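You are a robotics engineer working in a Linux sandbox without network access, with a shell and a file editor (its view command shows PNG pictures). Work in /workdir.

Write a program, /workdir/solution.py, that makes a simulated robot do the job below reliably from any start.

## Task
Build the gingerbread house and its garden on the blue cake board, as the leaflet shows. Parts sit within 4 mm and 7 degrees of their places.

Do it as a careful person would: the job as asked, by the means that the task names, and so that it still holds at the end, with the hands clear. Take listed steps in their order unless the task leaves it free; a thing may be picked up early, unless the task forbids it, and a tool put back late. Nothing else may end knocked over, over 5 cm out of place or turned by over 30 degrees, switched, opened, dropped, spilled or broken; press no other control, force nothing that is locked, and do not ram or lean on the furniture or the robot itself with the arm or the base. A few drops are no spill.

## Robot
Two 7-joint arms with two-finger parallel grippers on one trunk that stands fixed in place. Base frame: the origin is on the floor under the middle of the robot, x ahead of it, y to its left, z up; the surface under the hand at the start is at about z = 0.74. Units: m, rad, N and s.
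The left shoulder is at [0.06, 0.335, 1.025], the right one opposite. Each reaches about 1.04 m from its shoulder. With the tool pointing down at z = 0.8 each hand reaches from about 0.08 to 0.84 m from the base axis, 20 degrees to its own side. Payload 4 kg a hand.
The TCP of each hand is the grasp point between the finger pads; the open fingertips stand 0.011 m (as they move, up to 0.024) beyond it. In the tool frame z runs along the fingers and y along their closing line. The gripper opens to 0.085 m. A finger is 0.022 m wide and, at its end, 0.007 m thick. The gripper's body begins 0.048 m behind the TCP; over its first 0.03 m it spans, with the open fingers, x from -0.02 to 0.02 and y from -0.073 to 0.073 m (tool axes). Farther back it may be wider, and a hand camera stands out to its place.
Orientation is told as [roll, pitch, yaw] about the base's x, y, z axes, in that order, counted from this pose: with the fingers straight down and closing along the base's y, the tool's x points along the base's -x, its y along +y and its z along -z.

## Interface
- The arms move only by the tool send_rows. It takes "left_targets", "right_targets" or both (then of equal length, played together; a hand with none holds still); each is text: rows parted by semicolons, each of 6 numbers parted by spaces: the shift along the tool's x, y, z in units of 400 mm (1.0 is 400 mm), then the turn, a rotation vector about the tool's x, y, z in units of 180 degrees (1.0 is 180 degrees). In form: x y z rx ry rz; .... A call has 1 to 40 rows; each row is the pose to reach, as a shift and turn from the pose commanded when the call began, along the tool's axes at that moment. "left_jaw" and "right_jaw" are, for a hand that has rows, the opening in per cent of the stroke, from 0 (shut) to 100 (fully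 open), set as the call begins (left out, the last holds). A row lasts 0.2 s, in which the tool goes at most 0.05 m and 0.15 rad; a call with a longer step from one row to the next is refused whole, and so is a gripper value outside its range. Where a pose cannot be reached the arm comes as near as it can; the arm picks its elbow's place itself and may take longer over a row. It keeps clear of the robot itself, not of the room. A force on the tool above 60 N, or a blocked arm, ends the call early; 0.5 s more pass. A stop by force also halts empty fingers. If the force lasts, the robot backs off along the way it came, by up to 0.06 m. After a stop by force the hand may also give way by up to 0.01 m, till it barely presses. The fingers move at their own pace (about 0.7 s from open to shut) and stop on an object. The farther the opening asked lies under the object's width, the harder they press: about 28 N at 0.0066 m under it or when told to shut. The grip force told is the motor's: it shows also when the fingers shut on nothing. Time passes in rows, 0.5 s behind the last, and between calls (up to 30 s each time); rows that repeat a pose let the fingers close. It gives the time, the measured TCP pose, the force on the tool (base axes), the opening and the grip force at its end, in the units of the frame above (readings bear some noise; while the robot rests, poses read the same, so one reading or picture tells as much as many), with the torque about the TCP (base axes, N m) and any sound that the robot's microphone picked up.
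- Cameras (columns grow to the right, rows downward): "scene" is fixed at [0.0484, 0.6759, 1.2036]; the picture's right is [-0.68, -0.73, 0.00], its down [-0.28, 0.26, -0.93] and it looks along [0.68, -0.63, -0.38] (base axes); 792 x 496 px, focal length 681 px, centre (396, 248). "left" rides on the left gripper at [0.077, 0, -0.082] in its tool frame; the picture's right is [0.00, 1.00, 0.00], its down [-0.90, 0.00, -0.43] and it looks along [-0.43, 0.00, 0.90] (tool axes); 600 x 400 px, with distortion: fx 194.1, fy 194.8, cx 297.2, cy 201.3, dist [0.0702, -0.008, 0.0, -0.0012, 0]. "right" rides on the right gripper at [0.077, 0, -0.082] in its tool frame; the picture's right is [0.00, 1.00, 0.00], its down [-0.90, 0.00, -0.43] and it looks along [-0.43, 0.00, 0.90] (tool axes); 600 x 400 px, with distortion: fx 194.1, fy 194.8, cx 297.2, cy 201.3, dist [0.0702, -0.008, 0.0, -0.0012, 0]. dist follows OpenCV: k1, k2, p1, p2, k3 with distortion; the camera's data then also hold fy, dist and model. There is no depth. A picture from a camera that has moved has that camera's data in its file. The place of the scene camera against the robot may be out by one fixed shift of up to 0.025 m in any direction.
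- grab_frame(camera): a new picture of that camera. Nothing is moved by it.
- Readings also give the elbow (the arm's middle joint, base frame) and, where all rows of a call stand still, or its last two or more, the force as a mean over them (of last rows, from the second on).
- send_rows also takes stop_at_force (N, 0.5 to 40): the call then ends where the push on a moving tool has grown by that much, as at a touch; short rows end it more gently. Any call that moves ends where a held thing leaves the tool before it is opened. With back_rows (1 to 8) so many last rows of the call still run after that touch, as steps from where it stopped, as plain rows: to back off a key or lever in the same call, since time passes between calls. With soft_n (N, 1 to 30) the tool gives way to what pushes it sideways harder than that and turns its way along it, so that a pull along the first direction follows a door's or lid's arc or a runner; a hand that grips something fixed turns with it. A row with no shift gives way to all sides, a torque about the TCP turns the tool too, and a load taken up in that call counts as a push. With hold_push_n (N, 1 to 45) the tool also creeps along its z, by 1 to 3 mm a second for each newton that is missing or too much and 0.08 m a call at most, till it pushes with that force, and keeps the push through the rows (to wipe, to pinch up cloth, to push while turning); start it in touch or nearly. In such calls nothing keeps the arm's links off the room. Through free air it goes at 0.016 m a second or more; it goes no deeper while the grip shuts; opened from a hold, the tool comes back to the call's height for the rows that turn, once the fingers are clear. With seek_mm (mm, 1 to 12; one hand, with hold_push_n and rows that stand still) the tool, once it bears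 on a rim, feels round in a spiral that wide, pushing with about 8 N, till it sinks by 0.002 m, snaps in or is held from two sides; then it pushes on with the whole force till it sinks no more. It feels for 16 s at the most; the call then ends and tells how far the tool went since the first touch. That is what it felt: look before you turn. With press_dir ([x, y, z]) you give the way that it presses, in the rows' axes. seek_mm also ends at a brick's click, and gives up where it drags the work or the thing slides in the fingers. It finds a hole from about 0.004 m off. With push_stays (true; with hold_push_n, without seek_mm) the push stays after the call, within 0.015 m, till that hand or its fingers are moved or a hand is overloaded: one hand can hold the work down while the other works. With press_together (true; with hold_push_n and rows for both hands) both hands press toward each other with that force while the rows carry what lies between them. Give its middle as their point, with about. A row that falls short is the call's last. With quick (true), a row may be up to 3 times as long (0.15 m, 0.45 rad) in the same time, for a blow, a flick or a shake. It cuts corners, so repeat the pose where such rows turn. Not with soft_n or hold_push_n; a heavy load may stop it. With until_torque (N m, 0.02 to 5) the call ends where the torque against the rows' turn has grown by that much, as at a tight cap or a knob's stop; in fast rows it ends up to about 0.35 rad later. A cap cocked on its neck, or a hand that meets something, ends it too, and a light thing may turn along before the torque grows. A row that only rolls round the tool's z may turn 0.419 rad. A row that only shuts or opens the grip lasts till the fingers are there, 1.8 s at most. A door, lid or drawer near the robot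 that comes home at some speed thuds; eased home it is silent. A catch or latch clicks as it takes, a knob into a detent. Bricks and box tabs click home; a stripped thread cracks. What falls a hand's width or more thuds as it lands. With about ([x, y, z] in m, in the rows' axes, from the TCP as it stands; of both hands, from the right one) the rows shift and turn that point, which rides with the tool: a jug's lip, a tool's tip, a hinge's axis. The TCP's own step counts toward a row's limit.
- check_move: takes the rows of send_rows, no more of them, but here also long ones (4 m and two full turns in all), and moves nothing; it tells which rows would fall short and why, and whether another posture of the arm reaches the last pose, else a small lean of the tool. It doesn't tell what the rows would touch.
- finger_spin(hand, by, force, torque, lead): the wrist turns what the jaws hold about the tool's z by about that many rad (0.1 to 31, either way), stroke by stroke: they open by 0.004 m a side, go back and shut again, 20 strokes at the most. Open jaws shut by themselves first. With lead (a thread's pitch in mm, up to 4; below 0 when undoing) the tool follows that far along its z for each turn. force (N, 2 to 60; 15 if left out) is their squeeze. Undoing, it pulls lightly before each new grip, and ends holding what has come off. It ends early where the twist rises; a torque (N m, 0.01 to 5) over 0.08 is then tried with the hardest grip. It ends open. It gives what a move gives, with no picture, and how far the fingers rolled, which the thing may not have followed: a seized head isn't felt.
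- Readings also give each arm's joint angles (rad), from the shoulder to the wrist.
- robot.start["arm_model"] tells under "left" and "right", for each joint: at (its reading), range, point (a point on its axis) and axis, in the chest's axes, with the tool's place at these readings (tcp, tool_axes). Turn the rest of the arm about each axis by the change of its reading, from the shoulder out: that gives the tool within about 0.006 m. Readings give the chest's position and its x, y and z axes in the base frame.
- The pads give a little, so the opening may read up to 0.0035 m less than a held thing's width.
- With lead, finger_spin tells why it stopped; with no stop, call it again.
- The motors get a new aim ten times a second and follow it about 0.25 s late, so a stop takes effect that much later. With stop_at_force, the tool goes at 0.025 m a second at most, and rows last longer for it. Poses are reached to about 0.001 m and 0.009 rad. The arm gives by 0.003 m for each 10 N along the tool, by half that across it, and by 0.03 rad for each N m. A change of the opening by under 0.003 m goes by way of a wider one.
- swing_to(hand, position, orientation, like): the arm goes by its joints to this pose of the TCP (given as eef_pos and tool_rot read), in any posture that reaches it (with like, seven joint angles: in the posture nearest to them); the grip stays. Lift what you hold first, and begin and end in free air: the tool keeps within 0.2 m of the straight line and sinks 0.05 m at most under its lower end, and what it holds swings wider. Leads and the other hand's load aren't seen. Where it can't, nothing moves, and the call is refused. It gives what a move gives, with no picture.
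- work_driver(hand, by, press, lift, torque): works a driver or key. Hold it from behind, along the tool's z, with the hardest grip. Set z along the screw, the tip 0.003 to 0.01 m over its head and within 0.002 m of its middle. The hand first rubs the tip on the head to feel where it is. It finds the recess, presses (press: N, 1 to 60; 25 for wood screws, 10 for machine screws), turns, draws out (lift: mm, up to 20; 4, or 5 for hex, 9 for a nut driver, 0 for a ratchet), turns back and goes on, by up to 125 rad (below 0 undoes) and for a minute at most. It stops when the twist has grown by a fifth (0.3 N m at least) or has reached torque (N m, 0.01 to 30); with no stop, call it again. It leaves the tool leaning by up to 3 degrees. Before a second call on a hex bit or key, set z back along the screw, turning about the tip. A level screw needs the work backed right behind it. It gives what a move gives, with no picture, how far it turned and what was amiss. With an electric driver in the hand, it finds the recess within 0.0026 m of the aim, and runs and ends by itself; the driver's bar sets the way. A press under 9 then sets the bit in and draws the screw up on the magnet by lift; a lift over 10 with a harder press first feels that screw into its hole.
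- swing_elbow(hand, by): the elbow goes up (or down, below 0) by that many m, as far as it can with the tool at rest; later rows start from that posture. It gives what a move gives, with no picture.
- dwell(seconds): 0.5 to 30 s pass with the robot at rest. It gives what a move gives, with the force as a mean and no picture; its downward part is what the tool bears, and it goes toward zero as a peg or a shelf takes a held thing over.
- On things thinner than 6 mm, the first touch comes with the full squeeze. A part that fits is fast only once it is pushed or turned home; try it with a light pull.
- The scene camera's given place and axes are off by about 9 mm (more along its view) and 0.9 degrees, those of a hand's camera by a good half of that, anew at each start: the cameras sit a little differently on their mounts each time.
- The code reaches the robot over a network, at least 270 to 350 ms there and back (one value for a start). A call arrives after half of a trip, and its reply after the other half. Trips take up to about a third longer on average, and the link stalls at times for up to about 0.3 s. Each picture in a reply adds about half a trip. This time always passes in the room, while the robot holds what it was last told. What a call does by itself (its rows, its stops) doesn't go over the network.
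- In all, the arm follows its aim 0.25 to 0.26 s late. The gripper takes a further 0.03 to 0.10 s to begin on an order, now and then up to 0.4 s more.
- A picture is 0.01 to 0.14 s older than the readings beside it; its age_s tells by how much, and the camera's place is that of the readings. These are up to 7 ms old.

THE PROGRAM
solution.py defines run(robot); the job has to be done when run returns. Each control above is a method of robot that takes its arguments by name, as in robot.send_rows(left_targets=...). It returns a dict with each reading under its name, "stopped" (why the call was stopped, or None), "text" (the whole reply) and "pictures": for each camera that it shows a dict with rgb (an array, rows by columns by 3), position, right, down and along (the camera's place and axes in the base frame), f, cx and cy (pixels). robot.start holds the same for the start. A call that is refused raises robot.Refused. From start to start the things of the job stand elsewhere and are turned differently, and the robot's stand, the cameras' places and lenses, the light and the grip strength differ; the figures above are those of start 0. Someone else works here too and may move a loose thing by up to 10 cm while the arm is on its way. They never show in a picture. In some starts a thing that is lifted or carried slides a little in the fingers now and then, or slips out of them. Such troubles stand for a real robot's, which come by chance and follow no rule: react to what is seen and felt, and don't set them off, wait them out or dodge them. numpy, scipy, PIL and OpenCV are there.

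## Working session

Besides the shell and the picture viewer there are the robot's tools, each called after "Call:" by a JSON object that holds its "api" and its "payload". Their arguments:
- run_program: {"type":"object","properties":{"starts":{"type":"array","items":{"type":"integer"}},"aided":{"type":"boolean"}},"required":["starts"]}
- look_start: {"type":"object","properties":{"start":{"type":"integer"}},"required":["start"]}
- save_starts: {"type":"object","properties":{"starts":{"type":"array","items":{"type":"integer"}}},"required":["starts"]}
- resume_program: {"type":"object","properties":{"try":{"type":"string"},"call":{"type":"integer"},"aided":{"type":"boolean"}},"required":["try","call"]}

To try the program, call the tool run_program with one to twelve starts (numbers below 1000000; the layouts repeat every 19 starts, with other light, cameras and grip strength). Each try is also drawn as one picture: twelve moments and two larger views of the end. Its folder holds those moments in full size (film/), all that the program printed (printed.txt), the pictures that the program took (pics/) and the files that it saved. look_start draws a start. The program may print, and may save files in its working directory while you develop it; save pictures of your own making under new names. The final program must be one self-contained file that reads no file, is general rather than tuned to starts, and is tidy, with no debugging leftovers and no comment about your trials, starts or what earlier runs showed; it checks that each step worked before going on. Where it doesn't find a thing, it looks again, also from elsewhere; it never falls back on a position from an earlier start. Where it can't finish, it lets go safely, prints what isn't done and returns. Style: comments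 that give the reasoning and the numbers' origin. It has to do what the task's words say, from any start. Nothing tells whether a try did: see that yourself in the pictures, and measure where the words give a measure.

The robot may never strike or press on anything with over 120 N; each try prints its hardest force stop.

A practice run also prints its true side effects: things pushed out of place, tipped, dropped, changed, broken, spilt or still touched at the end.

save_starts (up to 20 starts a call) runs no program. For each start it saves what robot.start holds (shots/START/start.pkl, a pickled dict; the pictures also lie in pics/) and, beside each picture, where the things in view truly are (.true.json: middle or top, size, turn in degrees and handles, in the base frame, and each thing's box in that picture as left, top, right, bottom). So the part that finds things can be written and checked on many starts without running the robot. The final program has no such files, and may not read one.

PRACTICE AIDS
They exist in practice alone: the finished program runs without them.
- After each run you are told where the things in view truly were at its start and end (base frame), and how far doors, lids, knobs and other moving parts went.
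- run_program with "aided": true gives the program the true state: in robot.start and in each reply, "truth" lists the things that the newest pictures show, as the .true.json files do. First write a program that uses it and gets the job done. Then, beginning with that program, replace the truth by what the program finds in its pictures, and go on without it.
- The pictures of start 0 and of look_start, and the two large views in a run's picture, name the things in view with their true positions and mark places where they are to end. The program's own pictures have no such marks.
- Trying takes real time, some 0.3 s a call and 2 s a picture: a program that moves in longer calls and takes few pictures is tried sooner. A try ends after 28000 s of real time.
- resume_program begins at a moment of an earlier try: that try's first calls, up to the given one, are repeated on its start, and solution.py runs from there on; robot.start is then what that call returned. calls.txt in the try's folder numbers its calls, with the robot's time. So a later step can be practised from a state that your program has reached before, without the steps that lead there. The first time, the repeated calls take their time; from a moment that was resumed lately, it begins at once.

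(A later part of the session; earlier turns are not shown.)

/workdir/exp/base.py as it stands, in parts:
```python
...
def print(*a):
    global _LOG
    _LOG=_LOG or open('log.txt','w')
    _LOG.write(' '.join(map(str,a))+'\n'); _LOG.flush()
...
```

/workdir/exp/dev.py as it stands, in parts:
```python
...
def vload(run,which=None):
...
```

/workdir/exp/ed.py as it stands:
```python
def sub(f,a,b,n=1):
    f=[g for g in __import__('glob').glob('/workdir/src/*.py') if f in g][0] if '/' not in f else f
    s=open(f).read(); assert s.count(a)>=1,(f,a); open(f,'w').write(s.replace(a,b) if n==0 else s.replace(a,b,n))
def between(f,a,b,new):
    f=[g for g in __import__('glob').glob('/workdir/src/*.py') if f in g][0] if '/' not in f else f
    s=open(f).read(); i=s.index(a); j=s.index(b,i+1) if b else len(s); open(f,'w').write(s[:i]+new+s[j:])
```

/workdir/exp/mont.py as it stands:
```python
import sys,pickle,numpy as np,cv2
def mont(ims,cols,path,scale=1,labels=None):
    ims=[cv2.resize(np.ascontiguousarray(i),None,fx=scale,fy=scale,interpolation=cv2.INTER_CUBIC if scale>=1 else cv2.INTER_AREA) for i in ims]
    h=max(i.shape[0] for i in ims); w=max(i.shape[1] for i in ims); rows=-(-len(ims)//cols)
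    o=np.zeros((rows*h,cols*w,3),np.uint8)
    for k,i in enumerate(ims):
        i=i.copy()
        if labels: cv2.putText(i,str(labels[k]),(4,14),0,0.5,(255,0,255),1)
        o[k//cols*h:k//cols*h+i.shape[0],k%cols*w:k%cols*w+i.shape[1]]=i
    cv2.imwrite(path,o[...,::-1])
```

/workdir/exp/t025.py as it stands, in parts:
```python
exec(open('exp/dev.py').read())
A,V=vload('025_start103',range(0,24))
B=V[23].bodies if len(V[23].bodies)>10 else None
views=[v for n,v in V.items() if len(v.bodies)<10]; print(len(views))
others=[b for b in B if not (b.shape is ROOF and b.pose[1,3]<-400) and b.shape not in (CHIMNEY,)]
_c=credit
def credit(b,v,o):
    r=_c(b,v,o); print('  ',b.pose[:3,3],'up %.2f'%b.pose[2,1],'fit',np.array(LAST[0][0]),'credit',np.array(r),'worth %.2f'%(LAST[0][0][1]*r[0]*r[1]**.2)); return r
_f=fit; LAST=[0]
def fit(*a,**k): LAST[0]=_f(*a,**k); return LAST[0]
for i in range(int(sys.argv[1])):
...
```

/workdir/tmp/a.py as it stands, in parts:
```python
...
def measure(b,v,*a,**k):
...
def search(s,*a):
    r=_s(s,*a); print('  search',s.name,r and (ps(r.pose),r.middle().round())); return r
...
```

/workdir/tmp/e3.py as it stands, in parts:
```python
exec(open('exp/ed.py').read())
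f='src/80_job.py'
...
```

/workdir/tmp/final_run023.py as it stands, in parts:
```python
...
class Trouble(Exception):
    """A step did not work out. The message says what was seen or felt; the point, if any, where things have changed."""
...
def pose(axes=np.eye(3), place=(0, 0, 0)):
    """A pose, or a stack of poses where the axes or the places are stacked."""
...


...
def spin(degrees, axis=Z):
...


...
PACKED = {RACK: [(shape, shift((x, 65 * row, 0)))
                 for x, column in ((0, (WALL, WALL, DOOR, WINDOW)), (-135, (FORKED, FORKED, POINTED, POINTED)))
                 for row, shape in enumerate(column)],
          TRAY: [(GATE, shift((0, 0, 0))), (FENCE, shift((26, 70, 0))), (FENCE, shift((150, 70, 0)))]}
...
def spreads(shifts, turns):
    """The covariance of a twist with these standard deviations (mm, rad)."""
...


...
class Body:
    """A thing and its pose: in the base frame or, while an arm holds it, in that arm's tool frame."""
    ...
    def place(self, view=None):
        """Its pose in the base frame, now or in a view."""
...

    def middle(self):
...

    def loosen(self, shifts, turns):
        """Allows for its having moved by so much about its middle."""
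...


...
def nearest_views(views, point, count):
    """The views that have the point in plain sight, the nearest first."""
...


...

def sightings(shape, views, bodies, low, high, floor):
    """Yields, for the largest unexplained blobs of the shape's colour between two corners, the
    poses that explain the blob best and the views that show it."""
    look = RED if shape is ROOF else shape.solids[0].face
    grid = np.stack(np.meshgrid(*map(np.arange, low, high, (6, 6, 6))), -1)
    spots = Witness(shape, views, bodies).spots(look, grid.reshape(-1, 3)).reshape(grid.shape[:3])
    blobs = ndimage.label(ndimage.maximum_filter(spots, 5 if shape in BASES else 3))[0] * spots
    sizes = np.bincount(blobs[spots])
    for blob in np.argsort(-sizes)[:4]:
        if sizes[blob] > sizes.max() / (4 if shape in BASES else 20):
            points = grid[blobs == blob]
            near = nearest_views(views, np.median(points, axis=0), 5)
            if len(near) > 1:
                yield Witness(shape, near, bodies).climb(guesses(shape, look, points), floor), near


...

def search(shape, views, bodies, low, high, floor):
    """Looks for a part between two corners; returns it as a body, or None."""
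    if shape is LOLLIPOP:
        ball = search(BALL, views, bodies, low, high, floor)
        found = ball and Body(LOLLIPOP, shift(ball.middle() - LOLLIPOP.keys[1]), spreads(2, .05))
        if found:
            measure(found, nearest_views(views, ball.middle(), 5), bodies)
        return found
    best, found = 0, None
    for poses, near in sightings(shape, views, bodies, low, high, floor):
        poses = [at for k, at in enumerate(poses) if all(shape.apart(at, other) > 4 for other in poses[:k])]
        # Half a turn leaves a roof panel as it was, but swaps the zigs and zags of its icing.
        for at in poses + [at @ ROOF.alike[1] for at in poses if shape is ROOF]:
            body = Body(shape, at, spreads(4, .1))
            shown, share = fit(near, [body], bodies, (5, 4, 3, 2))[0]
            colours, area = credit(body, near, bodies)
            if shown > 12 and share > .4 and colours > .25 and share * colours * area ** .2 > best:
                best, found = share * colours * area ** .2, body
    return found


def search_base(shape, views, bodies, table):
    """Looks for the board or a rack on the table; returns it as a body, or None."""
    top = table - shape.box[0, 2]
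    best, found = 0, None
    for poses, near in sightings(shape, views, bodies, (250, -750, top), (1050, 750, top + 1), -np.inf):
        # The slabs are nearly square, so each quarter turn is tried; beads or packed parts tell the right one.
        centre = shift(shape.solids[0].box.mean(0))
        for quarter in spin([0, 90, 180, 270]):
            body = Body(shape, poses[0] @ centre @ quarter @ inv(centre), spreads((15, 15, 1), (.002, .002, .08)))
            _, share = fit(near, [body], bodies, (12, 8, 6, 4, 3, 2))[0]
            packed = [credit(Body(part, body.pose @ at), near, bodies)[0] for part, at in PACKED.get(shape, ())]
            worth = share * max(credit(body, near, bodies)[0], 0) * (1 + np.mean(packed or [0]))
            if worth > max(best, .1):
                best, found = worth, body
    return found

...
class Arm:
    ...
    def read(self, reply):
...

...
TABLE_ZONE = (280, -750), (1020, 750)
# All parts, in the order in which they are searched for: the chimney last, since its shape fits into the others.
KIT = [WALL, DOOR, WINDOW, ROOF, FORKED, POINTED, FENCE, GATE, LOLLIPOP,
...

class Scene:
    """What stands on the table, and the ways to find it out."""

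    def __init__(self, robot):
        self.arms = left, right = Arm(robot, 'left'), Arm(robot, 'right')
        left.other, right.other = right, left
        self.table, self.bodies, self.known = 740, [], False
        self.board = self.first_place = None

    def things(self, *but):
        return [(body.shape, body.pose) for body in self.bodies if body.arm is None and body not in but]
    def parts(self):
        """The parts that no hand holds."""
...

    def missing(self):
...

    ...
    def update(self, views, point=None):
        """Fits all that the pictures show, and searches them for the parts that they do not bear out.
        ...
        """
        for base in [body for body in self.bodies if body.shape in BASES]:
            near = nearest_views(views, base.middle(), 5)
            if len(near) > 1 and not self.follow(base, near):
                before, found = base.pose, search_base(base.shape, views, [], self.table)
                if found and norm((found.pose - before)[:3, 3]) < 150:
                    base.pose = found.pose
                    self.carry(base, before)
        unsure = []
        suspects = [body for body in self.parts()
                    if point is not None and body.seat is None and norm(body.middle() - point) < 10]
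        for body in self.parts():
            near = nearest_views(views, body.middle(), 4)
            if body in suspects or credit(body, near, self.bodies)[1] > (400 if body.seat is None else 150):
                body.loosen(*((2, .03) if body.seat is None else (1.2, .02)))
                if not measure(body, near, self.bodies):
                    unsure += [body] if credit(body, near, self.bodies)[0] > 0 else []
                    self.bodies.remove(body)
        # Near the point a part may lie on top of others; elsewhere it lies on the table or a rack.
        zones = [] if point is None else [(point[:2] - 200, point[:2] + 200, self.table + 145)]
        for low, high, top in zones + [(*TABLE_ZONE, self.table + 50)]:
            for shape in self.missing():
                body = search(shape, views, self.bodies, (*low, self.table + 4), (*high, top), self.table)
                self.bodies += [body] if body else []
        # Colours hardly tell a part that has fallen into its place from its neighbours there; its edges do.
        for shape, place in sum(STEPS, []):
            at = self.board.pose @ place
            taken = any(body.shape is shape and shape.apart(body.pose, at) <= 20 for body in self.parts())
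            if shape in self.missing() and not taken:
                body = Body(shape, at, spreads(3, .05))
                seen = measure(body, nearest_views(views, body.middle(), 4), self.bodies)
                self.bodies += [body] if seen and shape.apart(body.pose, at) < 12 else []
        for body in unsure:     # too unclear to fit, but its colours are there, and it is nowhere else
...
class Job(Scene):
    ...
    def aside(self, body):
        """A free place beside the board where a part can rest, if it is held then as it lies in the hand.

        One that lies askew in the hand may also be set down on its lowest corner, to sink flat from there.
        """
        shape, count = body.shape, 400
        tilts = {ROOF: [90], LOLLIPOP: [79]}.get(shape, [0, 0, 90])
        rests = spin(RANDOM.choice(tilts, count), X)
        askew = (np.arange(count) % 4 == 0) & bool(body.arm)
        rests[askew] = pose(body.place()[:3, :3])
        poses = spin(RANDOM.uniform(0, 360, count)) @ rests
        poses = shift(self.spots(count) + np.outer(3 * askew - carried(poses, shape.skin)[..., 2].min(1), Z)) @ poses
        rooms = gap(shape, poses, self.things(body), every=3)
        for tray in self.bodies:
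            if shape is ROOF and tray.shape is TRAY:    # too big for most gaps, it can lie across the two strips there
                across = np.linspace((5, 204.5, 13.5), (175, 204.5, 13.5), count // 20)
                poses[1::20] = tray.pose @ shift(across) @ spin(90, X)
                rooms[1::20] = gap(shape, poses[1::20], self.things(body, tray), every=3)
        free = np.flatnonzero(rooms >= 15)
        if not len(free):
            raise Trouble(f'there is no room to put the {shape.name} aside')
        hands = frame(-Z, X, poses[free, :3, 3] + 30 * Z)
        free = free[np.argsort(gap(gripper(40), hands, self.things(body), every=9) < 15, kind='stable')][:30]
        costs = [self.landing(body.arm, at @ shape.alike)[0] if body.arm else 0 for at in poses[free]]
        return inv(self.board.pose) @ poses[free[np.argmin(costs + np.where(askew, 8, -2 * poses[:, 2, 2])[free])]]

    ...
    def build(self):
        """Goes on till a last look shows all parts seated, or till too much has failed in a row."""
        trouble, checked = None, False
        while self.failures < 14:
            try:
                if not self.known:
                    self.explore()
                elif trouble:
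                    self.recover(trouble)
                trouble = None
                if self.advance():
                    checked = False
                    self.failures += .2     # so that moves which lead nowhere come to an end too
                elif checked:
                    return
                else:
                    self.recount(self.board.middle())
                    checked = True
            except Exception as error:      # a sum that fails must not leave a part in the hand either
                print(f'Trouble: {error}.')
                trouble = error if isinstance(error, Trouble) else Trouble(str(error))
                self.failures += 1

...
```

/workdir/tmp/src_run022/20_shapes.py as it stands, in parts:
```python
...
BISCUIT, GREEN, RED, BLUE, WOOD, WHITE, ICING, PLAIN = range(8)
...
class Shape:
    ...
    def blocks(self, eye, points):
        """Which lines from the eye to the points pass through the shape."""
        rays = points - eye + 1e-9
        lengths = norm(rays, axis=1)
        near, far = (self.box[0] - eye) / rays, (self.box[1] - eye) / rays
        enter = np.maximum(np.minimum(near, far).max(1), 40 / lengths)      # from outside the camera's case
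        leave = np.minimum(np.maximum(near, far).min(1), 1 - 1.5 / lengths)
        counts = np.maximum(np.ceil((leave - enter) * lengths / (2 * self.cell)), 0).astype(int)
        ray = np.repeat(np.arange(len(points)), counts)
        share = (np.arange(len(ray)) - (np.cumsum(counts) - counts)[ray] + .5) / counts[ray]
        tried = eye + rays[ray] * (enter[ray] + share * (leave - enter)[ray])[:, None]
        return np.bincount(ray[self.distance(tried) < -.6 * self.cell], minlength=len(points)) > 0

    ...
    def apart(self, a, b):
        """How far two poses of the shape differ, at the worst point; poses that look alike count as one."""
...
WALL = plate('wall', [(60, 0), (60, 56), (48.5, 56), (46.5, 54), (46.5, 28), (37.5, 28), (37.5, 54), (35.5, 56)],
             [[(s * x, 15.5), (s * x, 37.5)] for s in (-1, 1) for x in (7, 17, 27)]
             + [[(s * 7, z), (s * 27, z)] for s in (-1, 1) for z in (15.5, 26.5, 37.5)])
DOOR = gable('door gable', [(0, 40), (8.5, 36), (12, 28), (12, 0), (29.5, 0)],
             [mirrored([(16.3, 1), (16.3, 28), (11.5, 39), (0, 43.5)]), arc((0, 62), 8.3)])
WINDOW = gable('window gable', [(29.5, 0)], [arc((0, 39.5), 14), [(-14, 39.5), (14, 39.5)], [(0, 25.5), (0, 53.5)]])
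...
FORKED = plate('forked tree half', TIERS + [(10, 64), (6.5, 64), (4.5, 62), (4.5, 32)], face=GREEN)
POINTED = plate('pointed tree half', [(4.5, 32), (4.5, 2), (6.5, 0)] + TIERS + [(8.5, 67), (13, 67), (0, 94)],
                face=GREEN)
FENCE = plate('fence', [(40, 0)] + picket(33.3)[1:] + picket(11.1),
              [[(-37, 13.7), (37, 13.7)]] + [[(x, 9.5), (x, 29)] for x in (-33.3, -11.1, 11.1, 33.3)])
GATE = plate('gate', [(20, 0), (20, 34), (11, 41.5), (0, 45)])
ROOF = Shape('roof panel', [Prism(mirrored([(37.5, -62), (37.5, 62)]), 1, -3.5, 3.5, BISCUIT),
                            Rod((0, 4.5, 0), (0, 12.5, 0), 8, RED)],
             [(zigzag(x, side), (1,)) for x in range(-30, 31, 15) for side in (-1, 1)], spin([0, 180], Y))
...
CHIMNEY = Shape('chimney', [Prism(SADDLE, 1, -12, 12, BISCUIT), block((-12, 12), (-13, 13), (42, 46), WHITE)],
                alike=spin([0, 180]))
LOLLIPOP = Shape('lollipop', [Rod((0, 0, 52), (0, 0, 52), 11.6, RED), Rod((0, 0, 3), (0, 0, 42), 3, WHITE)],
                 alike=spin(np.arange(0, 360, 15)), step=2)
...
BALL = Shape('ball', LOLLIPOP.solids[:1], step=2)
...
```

```bash
cd /workdir; export OMP_NUM_THREADS=1 OPENBLAS_NUM_THREADS=1; python - <<'E'
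exec(open('exp/ed.py').read())
sub('20_',"""        enter = np.maximum(np.minimum(near, far).max(1), 40 / lengths)      # from outside the camera's case
""","""        case = 40 if self.name == 'hand' else 0     # lines of sight begin inside the hand's own camera
        enter = np.maximum(np.minimum(near, far).max(1), case / lengths)
""")
sub('40_','''def sightings(shape, views, bodies, low, high, floor):
    """Yields, for the largest unexplained blobs of the shape's colour between two corners, the
    poses that explain the blob best and the views that show it."""
    look = RED if shape is ROOF else shape.solids[0].face
''','''def sightings(shape, look, views, bodies, low, high, floor):
    """Yields, for the largest unexplained blobs of this look between two corners, the shape's
    poses that explain the blob best and the views that show it."""
''')
sub('40_','''def search(shape, views, bodies, low, high, floor):
    """Looks for a part between two corners; returns it as a body, or None."""
''','''def search(shape, views, bodies, low, high, floor, least=.4):
    """Looks between two corners for a part that shows this share of its edges; returns it as a body, or None."""
''')
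sub('40_',"ball = search(BALL, views, bodies, low, high, floor)","ball = search(BALL, views, bodies, low, high, floor, least)")
between('40_',"""    best, found = 0, None
    for poses, near in sightings(shape, views, bodies, low, high, floor):""","def search_base",'''    looks, halves, power = {shape.solids[0].face: least}, [np.eye(4)], 0
    if shape is ROOF:
        # It is best told by its knob; if it lies on that, it must fit all the better. Half a turn leaves its
        # outline as it was, but swaps its zigs and zags or hides them. So the number of its edges counts too.
        looks, halves, power = {RED: least, BISCUIT: .75}, [np.eye(4), spin(180, X), spin(180, Y), spin(180)], .4
    best, found = 0, None
    for look, needed in looks.items():
        for poses, near in () if found else sightings(shape, look, views, bodies, low, high, floor):
            poses = [at @ half for at in poses for half in halves]
            for k, at in enumerate(poses):
                if all(shape.apart(at, other) > 4 for other in poses[:k - k % len(halves)]):
                    body = Body(shape, at, spreads(4, .1))
                    shown, share = fit(near, [body], bodies, (5, 4, 3, 2))[0]
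                    colours, area = credit(body, near, bodies)
                    worth = share * colours * area ** .2 * shown ** power
                    if shown > 12 and share > needed and colours > .25 and worth > best:
                        best, found = worth, body
    return found


''')
sub('40_',"""    top = table - shape.box[0, 2]
""","""    look, top = shape.solids[0].face, table - shape.box[0, 2]
""")
sub('40_',"sightings(shape, views, bodies, (250","sightings(shape, look, views, bodies, (250")
between('70_',"# All parts, in the order","\n\nclass Scene","""# All parts, in the order in which they are searched for: the largest first and the chimney last, since a small shape
# fits into a large one.
KIT = [ROOF, ROOF, WALL, DOOR, WINDOW, FORKED, POINTED, FENCE, GATE, LOLLIPOP,
       WALL, FORKED, POINTED, FENCE, LOLLIPOP, CHIMNEY]
""")
between('70_',"        unsure = []\n","        # Colours hardly tell","""        unsure, glimpsed = [], []
        suspects = [body for body in self.parts()
                    if point is not None and body.seat is None and norm(body.middle() - point) < 10]
        for body in self.parts():
            near = nearest_views(views, body.middle(), 4)
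            colours, area = credit(body, near, self.bodies)
            if body in suspects or area > (400 if body.seat is None else 150):
                body.loosen(*((2, .03) if body.seat is None else (1.2, .02)))
                if not measure(body, near, self.bodies):
                    unsure += [body] if colours > 0 else []
                    glimpsed += [body.shape] if colours > 0 and area < 500 and body.seat is not None else []
                    self.bodies.remove(body)
        # Near the point a part may lie on top of others; elsewhere it lies on the table or a rack.
        # A glimpse of a seated part may have too few edges to fit, so only a clear find can replace that.
        zones = [] if point is None else [(point[:2] - 200, point[:2] + 200, self.table + 145)]
        for low, high, top in zones + [(*TABLE_ZONE, self.table + 50)]:
            for shape in self.missing():
                body = search(shape, views, self.bodies, (*low, self.table + 4), (*high, top), self.table,
                              .7 if shape in glimpsed else .4)
                self.bodies += [body] if body else []
""")
sub('80_',"raise Trouble(f'there is no room to put the {shape.name} aside')","raise Trouble(f'there is no room to put the {shape.name} aside', body.middle())")
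sub('80_',"while self.failures < 14:","while self.failures < 20:")
E
grep -n "def apart" -A8 src/20_shapes.py; time python exp/t025.py 6 2>&1 | grep -E '=>|up -?[01]\.[09]' | cut -c1-150 | head -50; awk 'length>120{print FILENAME": "FNR}' src/*.py; ls runs | tr '\n' ' '; for d in runs/02[12]*; do ls $d/v0*.pkl 2>/dev/null| wc -l; done | tr '\n' ' '; ls exp
```

```text
194:    def apart(self, a, b):
195-        """How far two poses of the shape differ, at the worst point; poses that look alike count as one."""
196-        return norm(carried(a @ self.alike, self.keys) - carried(b, self.keys), axis=-1).max(-1).min()
197-
198-
199-# The kit, measured in calibrated close pictures. A plate is 7 mm thick along its y, its foot's
200-# middle is the origin and z is up. Slots are 9 mm wide.
201-
202-def plate(name, half, icing=(), face=BISCUIT):
   [ 594.13 -473.2   747.42] up 1.00 fit [1612.      0.97] credit [    0.88 10156.59] worth 5.39
   [ 594.27 -473.32  746.68] up -1.00 fit [629.     0.94] credit [   0.84 9736.03] worth 4.97
   [ 594.72 -473.49  747.01] up 0.99 fit [1610.      0.51] credit [    0.84 10060.63] worth 2.73
   [ 594.26 -473.31  746.68] up -1.00 fit [627.     0.94] credit [   0.86 9810.56] worth 5.10
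   [ 595.24 -474.33  744.53] up 1.00 fit [1589.     0.5] credit [   0.85 9994.88] worth 2.65
   [ 594.26 -473.32  746.62] up -1.00 fit [626.     0.94] credit [   0.86 9810.53] worth 5.07
   [ 594.13 -473.21  747.4 ] up 1.00 fit [1612.      0.97] credit [    0.88 10156.15] worth 5.39
   [ 594.25 -473.31  746.63] up -1.00 fit [629.     0.94] credit [   0.84 9736.74] worth 4.96
   [ 594.23 -473.25  746.86] up -1.00 fit [628.     0.94] credit [   0.85 9821.49] worth 5.03
   [ 589.08 -469.54  748.68] up 1.00 fit [1619.      0.65] credit [    0.75 10350.65] worth 3.10
   [ 594.22 -473.24  746.88] up -1.00 fit [625.     0.94] credit [   0.84 9749.04] worth 4.97
   [ 594.1  -473.17  747.5 ] up 1.00 fit [1609.      0.97] credit [    0.88 10163.57] worth 5.39
   [ 594.22 -473.24  746.88] up -1.00 fit [615.     0.94] credit [   0.85 9821.73] worth 5.03
   [ 589.64 -469.86  748.44] up 1.00 fit [1620.      0.63] credit [    0.75 10357.33] worth 3.03
   [ 594.21 -473.25  746.88] up -1.00 fit [613.     0.94] credit [   0.84 9749.64] worth 4.98
   [ 594.11 -473.18  747.5 ] up 1.00 fit [1609.      0.96] credit [    0.88 10160.08] worth 5.38
   [ 594.23 -473.24  746.92] up -1.00 fit [633.     0.93] credit [   0.86 9819.36] worth 5.04
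   [ 590.03 -469.89  749.  ] up 1.00 fit [1617.      0.65] credit [    0.76 10339.44] worth 3.16
   [ 594.22 -473.23  746.92] up -1.00 fit [634.     0.94] credit [   0.84 9746.43] worth 4.94
   [ 594.1  -473.16  747.53] up 1.00 fit [1609.      0.97] credit [    0.88 10163.49] worth 5.39
=> (array([ 594.13, -473.21,  747.4 ]), np.float64(0.9978560674020871))
   [ 594.12 -473.2   747.44] up 1.00 fit [1612.      0.97] credit [    0.88 10157.43] worth 5.39
   [ 594.26 -473.31  746.68] up -1.00 fit [626.     0.94] credit [   0.84 9737.81] worth 4.97
   [ 594.88 -473.5   747.25] up 0.99 fit [1614.      0.51] credit [    0.84 10063.85] worth 2.71
   [ 594.27 -473.31  746.7 ] up -1.00 fit [624.     0.94] credit [   0.86 9811.92] worth 5.06
   [ 594.5  -473.56  745.95] up 1.00 fit [1589.      0.49] credit [    0.84 10071.47] worth 2.61
   [ 594.27 -473.32  746.67] up -1.00 fit [628.     0.94] credit [   0.86 9811.17] worth 5.06
   [ 594.12 -473.2   747.44] up 1.00 fit [1612.      0.97] credit [    0.88 10157.58] worth 5.39
   [ 594.25 -473.3   746.67] up -1.00 fit [628.     0.94] credit [   0.84 9739.37] worth 4.96
   [ 594.23 -473.24  746.88] up -1.00 fit [617.     0.94] credit [   0.85 9820.08] worth 5.06
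   [ 589.02 -469.46  748.96] up 1.00 fit [1620.      0.65] credit [    0.75 10345.3 ] worth 3.10
   [ 594.21 -473.23  746.87] up -1.00 fit [621.     0.94] credit [   0.84 9748.08] worth 4.97
   [ 594.1  -473.17  747.5 ] up 1.00 fit [1611.      0.97] credit [    0.88 10159.98] worth 5.39
   [ 594.23 -473.27  746.85] up -1.00 fit [621.     0.94] credit [   0.86 9820.63] worth 5.08
   [ 590.08 -469.94  748.84] up 1.00 fit [1614.      0.65] credit [    0.76 10343.14] worth 3.17
   [ 594.22 -473.26  746.83] up -1.00 fit [625.     0.94] credit [   0.84 9746.15] worth 4.98
   [ 594.1  -473.18  747.49] up 1.00 fit [1611.      0.97] credit [    0.88 10159.72] worth 5.39
   [ 594.24 -473.25  746.89] up -1.00 fit [630.     0.94] credit [   0.84 9744.5 ] worth 4.96
   [ 594.11 -473.17  747.52] up 1.00 fit [1613.      0.97] credit [    0.88 10160.99] worth 5.39
   [ 594.25 -473.24  746.9 ] up -1.00 fit [629.     0.94] credit [   0.86 9819.2 ] worth 5.05
   [ 594.19 -472.12  751.53] up 1.00 fit [1610.      0.62] credit [    0.79 10281.55] worth 3.10
   [ 594.25 -473.24  746.88] up -1.00 fit [633.     0.94] credit [   0.84 9751.94] worth 4.95
   [ 594.12 -473.19  747.5 ] up 1.00 fit [1607.      0.97] credit [    0.88 10160.18] worth 5.40
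   [ 594.26 -473.24  746.89] up -1.00 fit [631.     0.94] credit [   0.85 9824.6 ] worth 5.04
   [ 598.43 -475.69  748.17] up 1.00 fit [1607.      0.64] credit [    0.78 10111.78] worth 3.15
=> (array([ 594.12, -473.2 ,  747.44]), np.float64(0.9978499183596283))
   [ 594.11 -473.2   747.42] up 1.00 fit [1612.      0.97] credit [    0.88 10156.89] worth 5.39
   [ 594.26 -473.31  746.7 ] up -1.00 fit [629.     0.94] credit [   0.84 9736.6 ] worth 4.97
   [ 593.61 -473.14  745.34] up 1.00 fit [1587.     0.5] credit [    0.83 10080.17] worth 2.61
   [ 594.26 -473.31  746.69] up -1.00 fit [627.     0.94] credit [   0.86 9811.29] worth 5.06
002_start1 003_start4 004_start4 005_start1 005_start13 005_start17 006_start13 006_start4 007_start1 007_start13 007_start16 007_start17 007_start2 007_start3 007_start6 007_start7 008_start0 008_start10 008_start17 008_start2 009_start0 009_start10 010_start0 010_start1 010_start4 011_start0 011_start1 011_start3 011_start4 011_start5 012_start0 013_start1 013_start3 013_start5 013_start6 014_start20 014_start21 014_start23 014_start25 014_start26 014_start32 014_start36 015_start10 015_start11 015_start14 015_start40 015_start55 015_start8 016_start12 016_start15 016_start18 016_start19 016_start22 016_start24 016_start35 016_start9 017_start24 018_start33 018_start39 018_start42 018_start44 018_start45 018_start51 018_start59 018_start74 019_start74 020_start74 021_start76 021_start78 021_start81 021_start84 021_start86 021_start87 021_start91 021_start93 022_start101 022_start102 022_start104 022_start107 022_start108 022_start96 022_start98 022_start99 023_start100 023_start109 023_start110 023_start111 023_start112 023_start113 023_start95 023_start97 024_start1005 024_start103 024_start105 024_start106 024_start2016 024_start30004 024_start500001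 024_start777777 025_start103 100 100 100 100 100 100 100 100 100 100 100 100 100 100 100 100 base.py
c1.py
c2.py
c3.py
c4.py
c5.py
c6.py
c7.py
cam.py
chk.py
dall.sh
dev.py
drop.py
dry.py
e1.py
e2.py
e3.py
e4.py
e5.py
ed.py
emu.py
ends.py
fall.py
far.py
fb2.py
fb3.py
fb4.py
fb5.py
fdraw.py
fdry.py
fev.py
fev2.py
fitboard.py
g1.py
g2.py
hooks.py
k1.py
kin.py
l1.py
l2.py
l3.py
l4.py
l5.py
l6.py
l7.py
l8.py
last.py
lay.py
lg.sh
lolstat.py
m1.py
m2.py
mid.py
mont.py
o1.py
o2.py
o3.py
p1.py
pl.py
pm.py
q1.py
r1.py
raw.py
res.py
rng.sh
s1.py
s10.py
s2.py
s3.py
s4.py
s5.py
s6.py
s7.py
s8.py
s9.py
show.py
sw.py
t025.py
t1.py
t103.py
toroof.py
tr.py
unflip.py
why.py
real	0m18.186s
user	0m17.794s
sys	0m0.423s
```

```bash
cd /workdir; export OMP_NUM_THREADS=1 OPENBLAS_NUM_THREADS=1; python - <<'E'
exec(open('exp/ed.py').read())
between('40_',"""    for look, needed in looks.items():""","def search_base",'''    for look, needed in looks.items():
        for poses, near in sightings(shape, look, views, bodies, low, high, floor):
            poses = [at for k, at in enumerate(poses) if all(shape.apart(at, other) > 4 for other in poses[:k])]
            for at, half in itertools.product(poses, halves):
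                body = Body(shape, at @ half, spreads(4, .1))
                shown, share = fit(near, [body], bodies, (5, 4, 3, 2))[0]
                colours, area = credit(body, near, bodies)
                worth = share * colours * area ** .2 * shown ** power
                if shown > 12 and share > needed and colours > .25 and worth > best:
                    best, found = worth, body
        if found:
            break
    return found


''')
E
cat > exp/reg.py <<'E'
exec(open('exp/dev.py').read())
for run in sys.argv[1:]:
    A,V=vload(run,range(0,32)); t=time.process_time()
    views=[v for v in V.values() if len(v.bodies)<10]; B=next(v.bodies for v in V.values() if len(v.bodies)>=10)
    s=Scene.__new__(Scene); s.board=B[0]; s.table=B[0].pose[2,3]-12.5; s.bodies=B[:2]
    for b in B:
        if b.shape in PACKED: s.bodies+=[b]+[Body(sh,b.pose@at) for sh,at in PACKED[b.shape]]
    s.update(views)
    diff=[(b.shape.name,round(d)) for b in s.parts() for d in [min([b.shape.apart(b.pose,o.pose) for o in B if o.shape is b.shape] or [999])] if d>4]
    ups=[round(b.pose[2,1],2) for b in s.parts() if b.shape is ROOF]
    rest=[b for b in s.bodies if b.shape not in (WALL,DOOR,WINDOW,CHIMNEY,FENCE)]
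    ph=search(ROOF,views,rest,(280,-750,s.table+4),(1020,750,s.table+50),s.table)
    print(run,len(views),'missing',[x.name for x in s.missing()],'was',20-len(B),'diff',diff,'up',np.array(ups),'phantom',ph and ph.pose[:3,3],'%.0fs'%(time.process_time()-t),flush=True)
E
cat > exp/under.py <<'E'
exec(open('exp/dev.py').read())
for ns in ((65,66,67),(72,73,74),(79,80,81)):
    A,V=vload('025_start103',ns); views=list(V.values()); B=views[-1].bodies
    held=next(b for b in B if b.arm); at=held.place(views[-1]); m=at[:3,3]
    b=search(ROOF,views,[x for x in B if x is not held],m-100,m+100,740)
    print(ns,m,'true knob way',-at[:3,1],'=>',b and (b.pose[:3,3],b.pose[:3,1]))
E
python exp/under.py; ls runs | grep -E '^02[12]|^018_start(39|42|44|45)' | timeout 400 xargs -P2 -n2 python exp/reg.py
```

```text
(65, 66, 67) [ 521.41 -127.    818.  ] true knob way [-0.08 -0.85  0.52] => None
(72, 73, 74) [ 509.02 -390.35  816.72] true knob way [ 0.27 -0.81  0.52] => (array([ 510.69, -392.68,  816.85]), array([ 0.27, -0.81,  0.52]))
(79, 80, 81) [ 541.14 -422.37  828.92] true knob way [-0.08 -0.9   0.44] => None
018_start44 22 missing [] was 0 diff [] up [1. 1.] phantom None 38s
018_start39 22 missing [] was 0 diff [] up [0.99 1.  ] phantom None 39s
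018_start42 22 missing [] was 0 diff [] up [0.96 0.97] phantom [ 672.61 -453.56  754.87] 36s
018_start45 22 missing [] was 0 diff [] up [0.97 1.  ] phantom None 40s
021_start76 22 missing [] was 0 diff [] up [0.98 1.  ] phantom None 40s
021_start81 22 missing [] was 0 diff [] up [0.97 0.98] phantom None 39s
021_start78 22 missing [] was 0 diff [] up [1. 1.] phantom None 35s
021_start84 22 missing [] was 0 diff [] up [1. 1.] phantom None 39s
021_start86 22 missing [] was 0 diff [] up [0.97 1.  ] phantom None 36s
021_start91 22 missing [] was 0 diff [] up [1. 1.] phantom None 41s
021_start87 22 missing [] was 0 diff [] up [0.99 1.  ] phantom None 37s
021_start93 22 missing [] was 0 diff [] up [1.   0.98] phantom None 41s
022_start101 22 missing [] was 0 diff [] up [1. 1.] phantom None 42s
022_start104 22 missing [] was 0 diff [] up [1.   0.96] phantom None 41s
022_start102 22 missing [] was 0 diff [] up [0.97 1.  ] phantom None 37s
022_start107 22 missing [] was 0 diff [] up [1.   0.99] phantom None 37s
022_start108 22 missing [] was 0 diff [] up [1.   0.97] phantom None 40s
022_start98 22 missing [] was 0 diff [] up [0.98 0.95] phantom None 41s
022_start96 22 missing [] was 0 diff [] up [0.98 1.  ] phantom None 43s
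```

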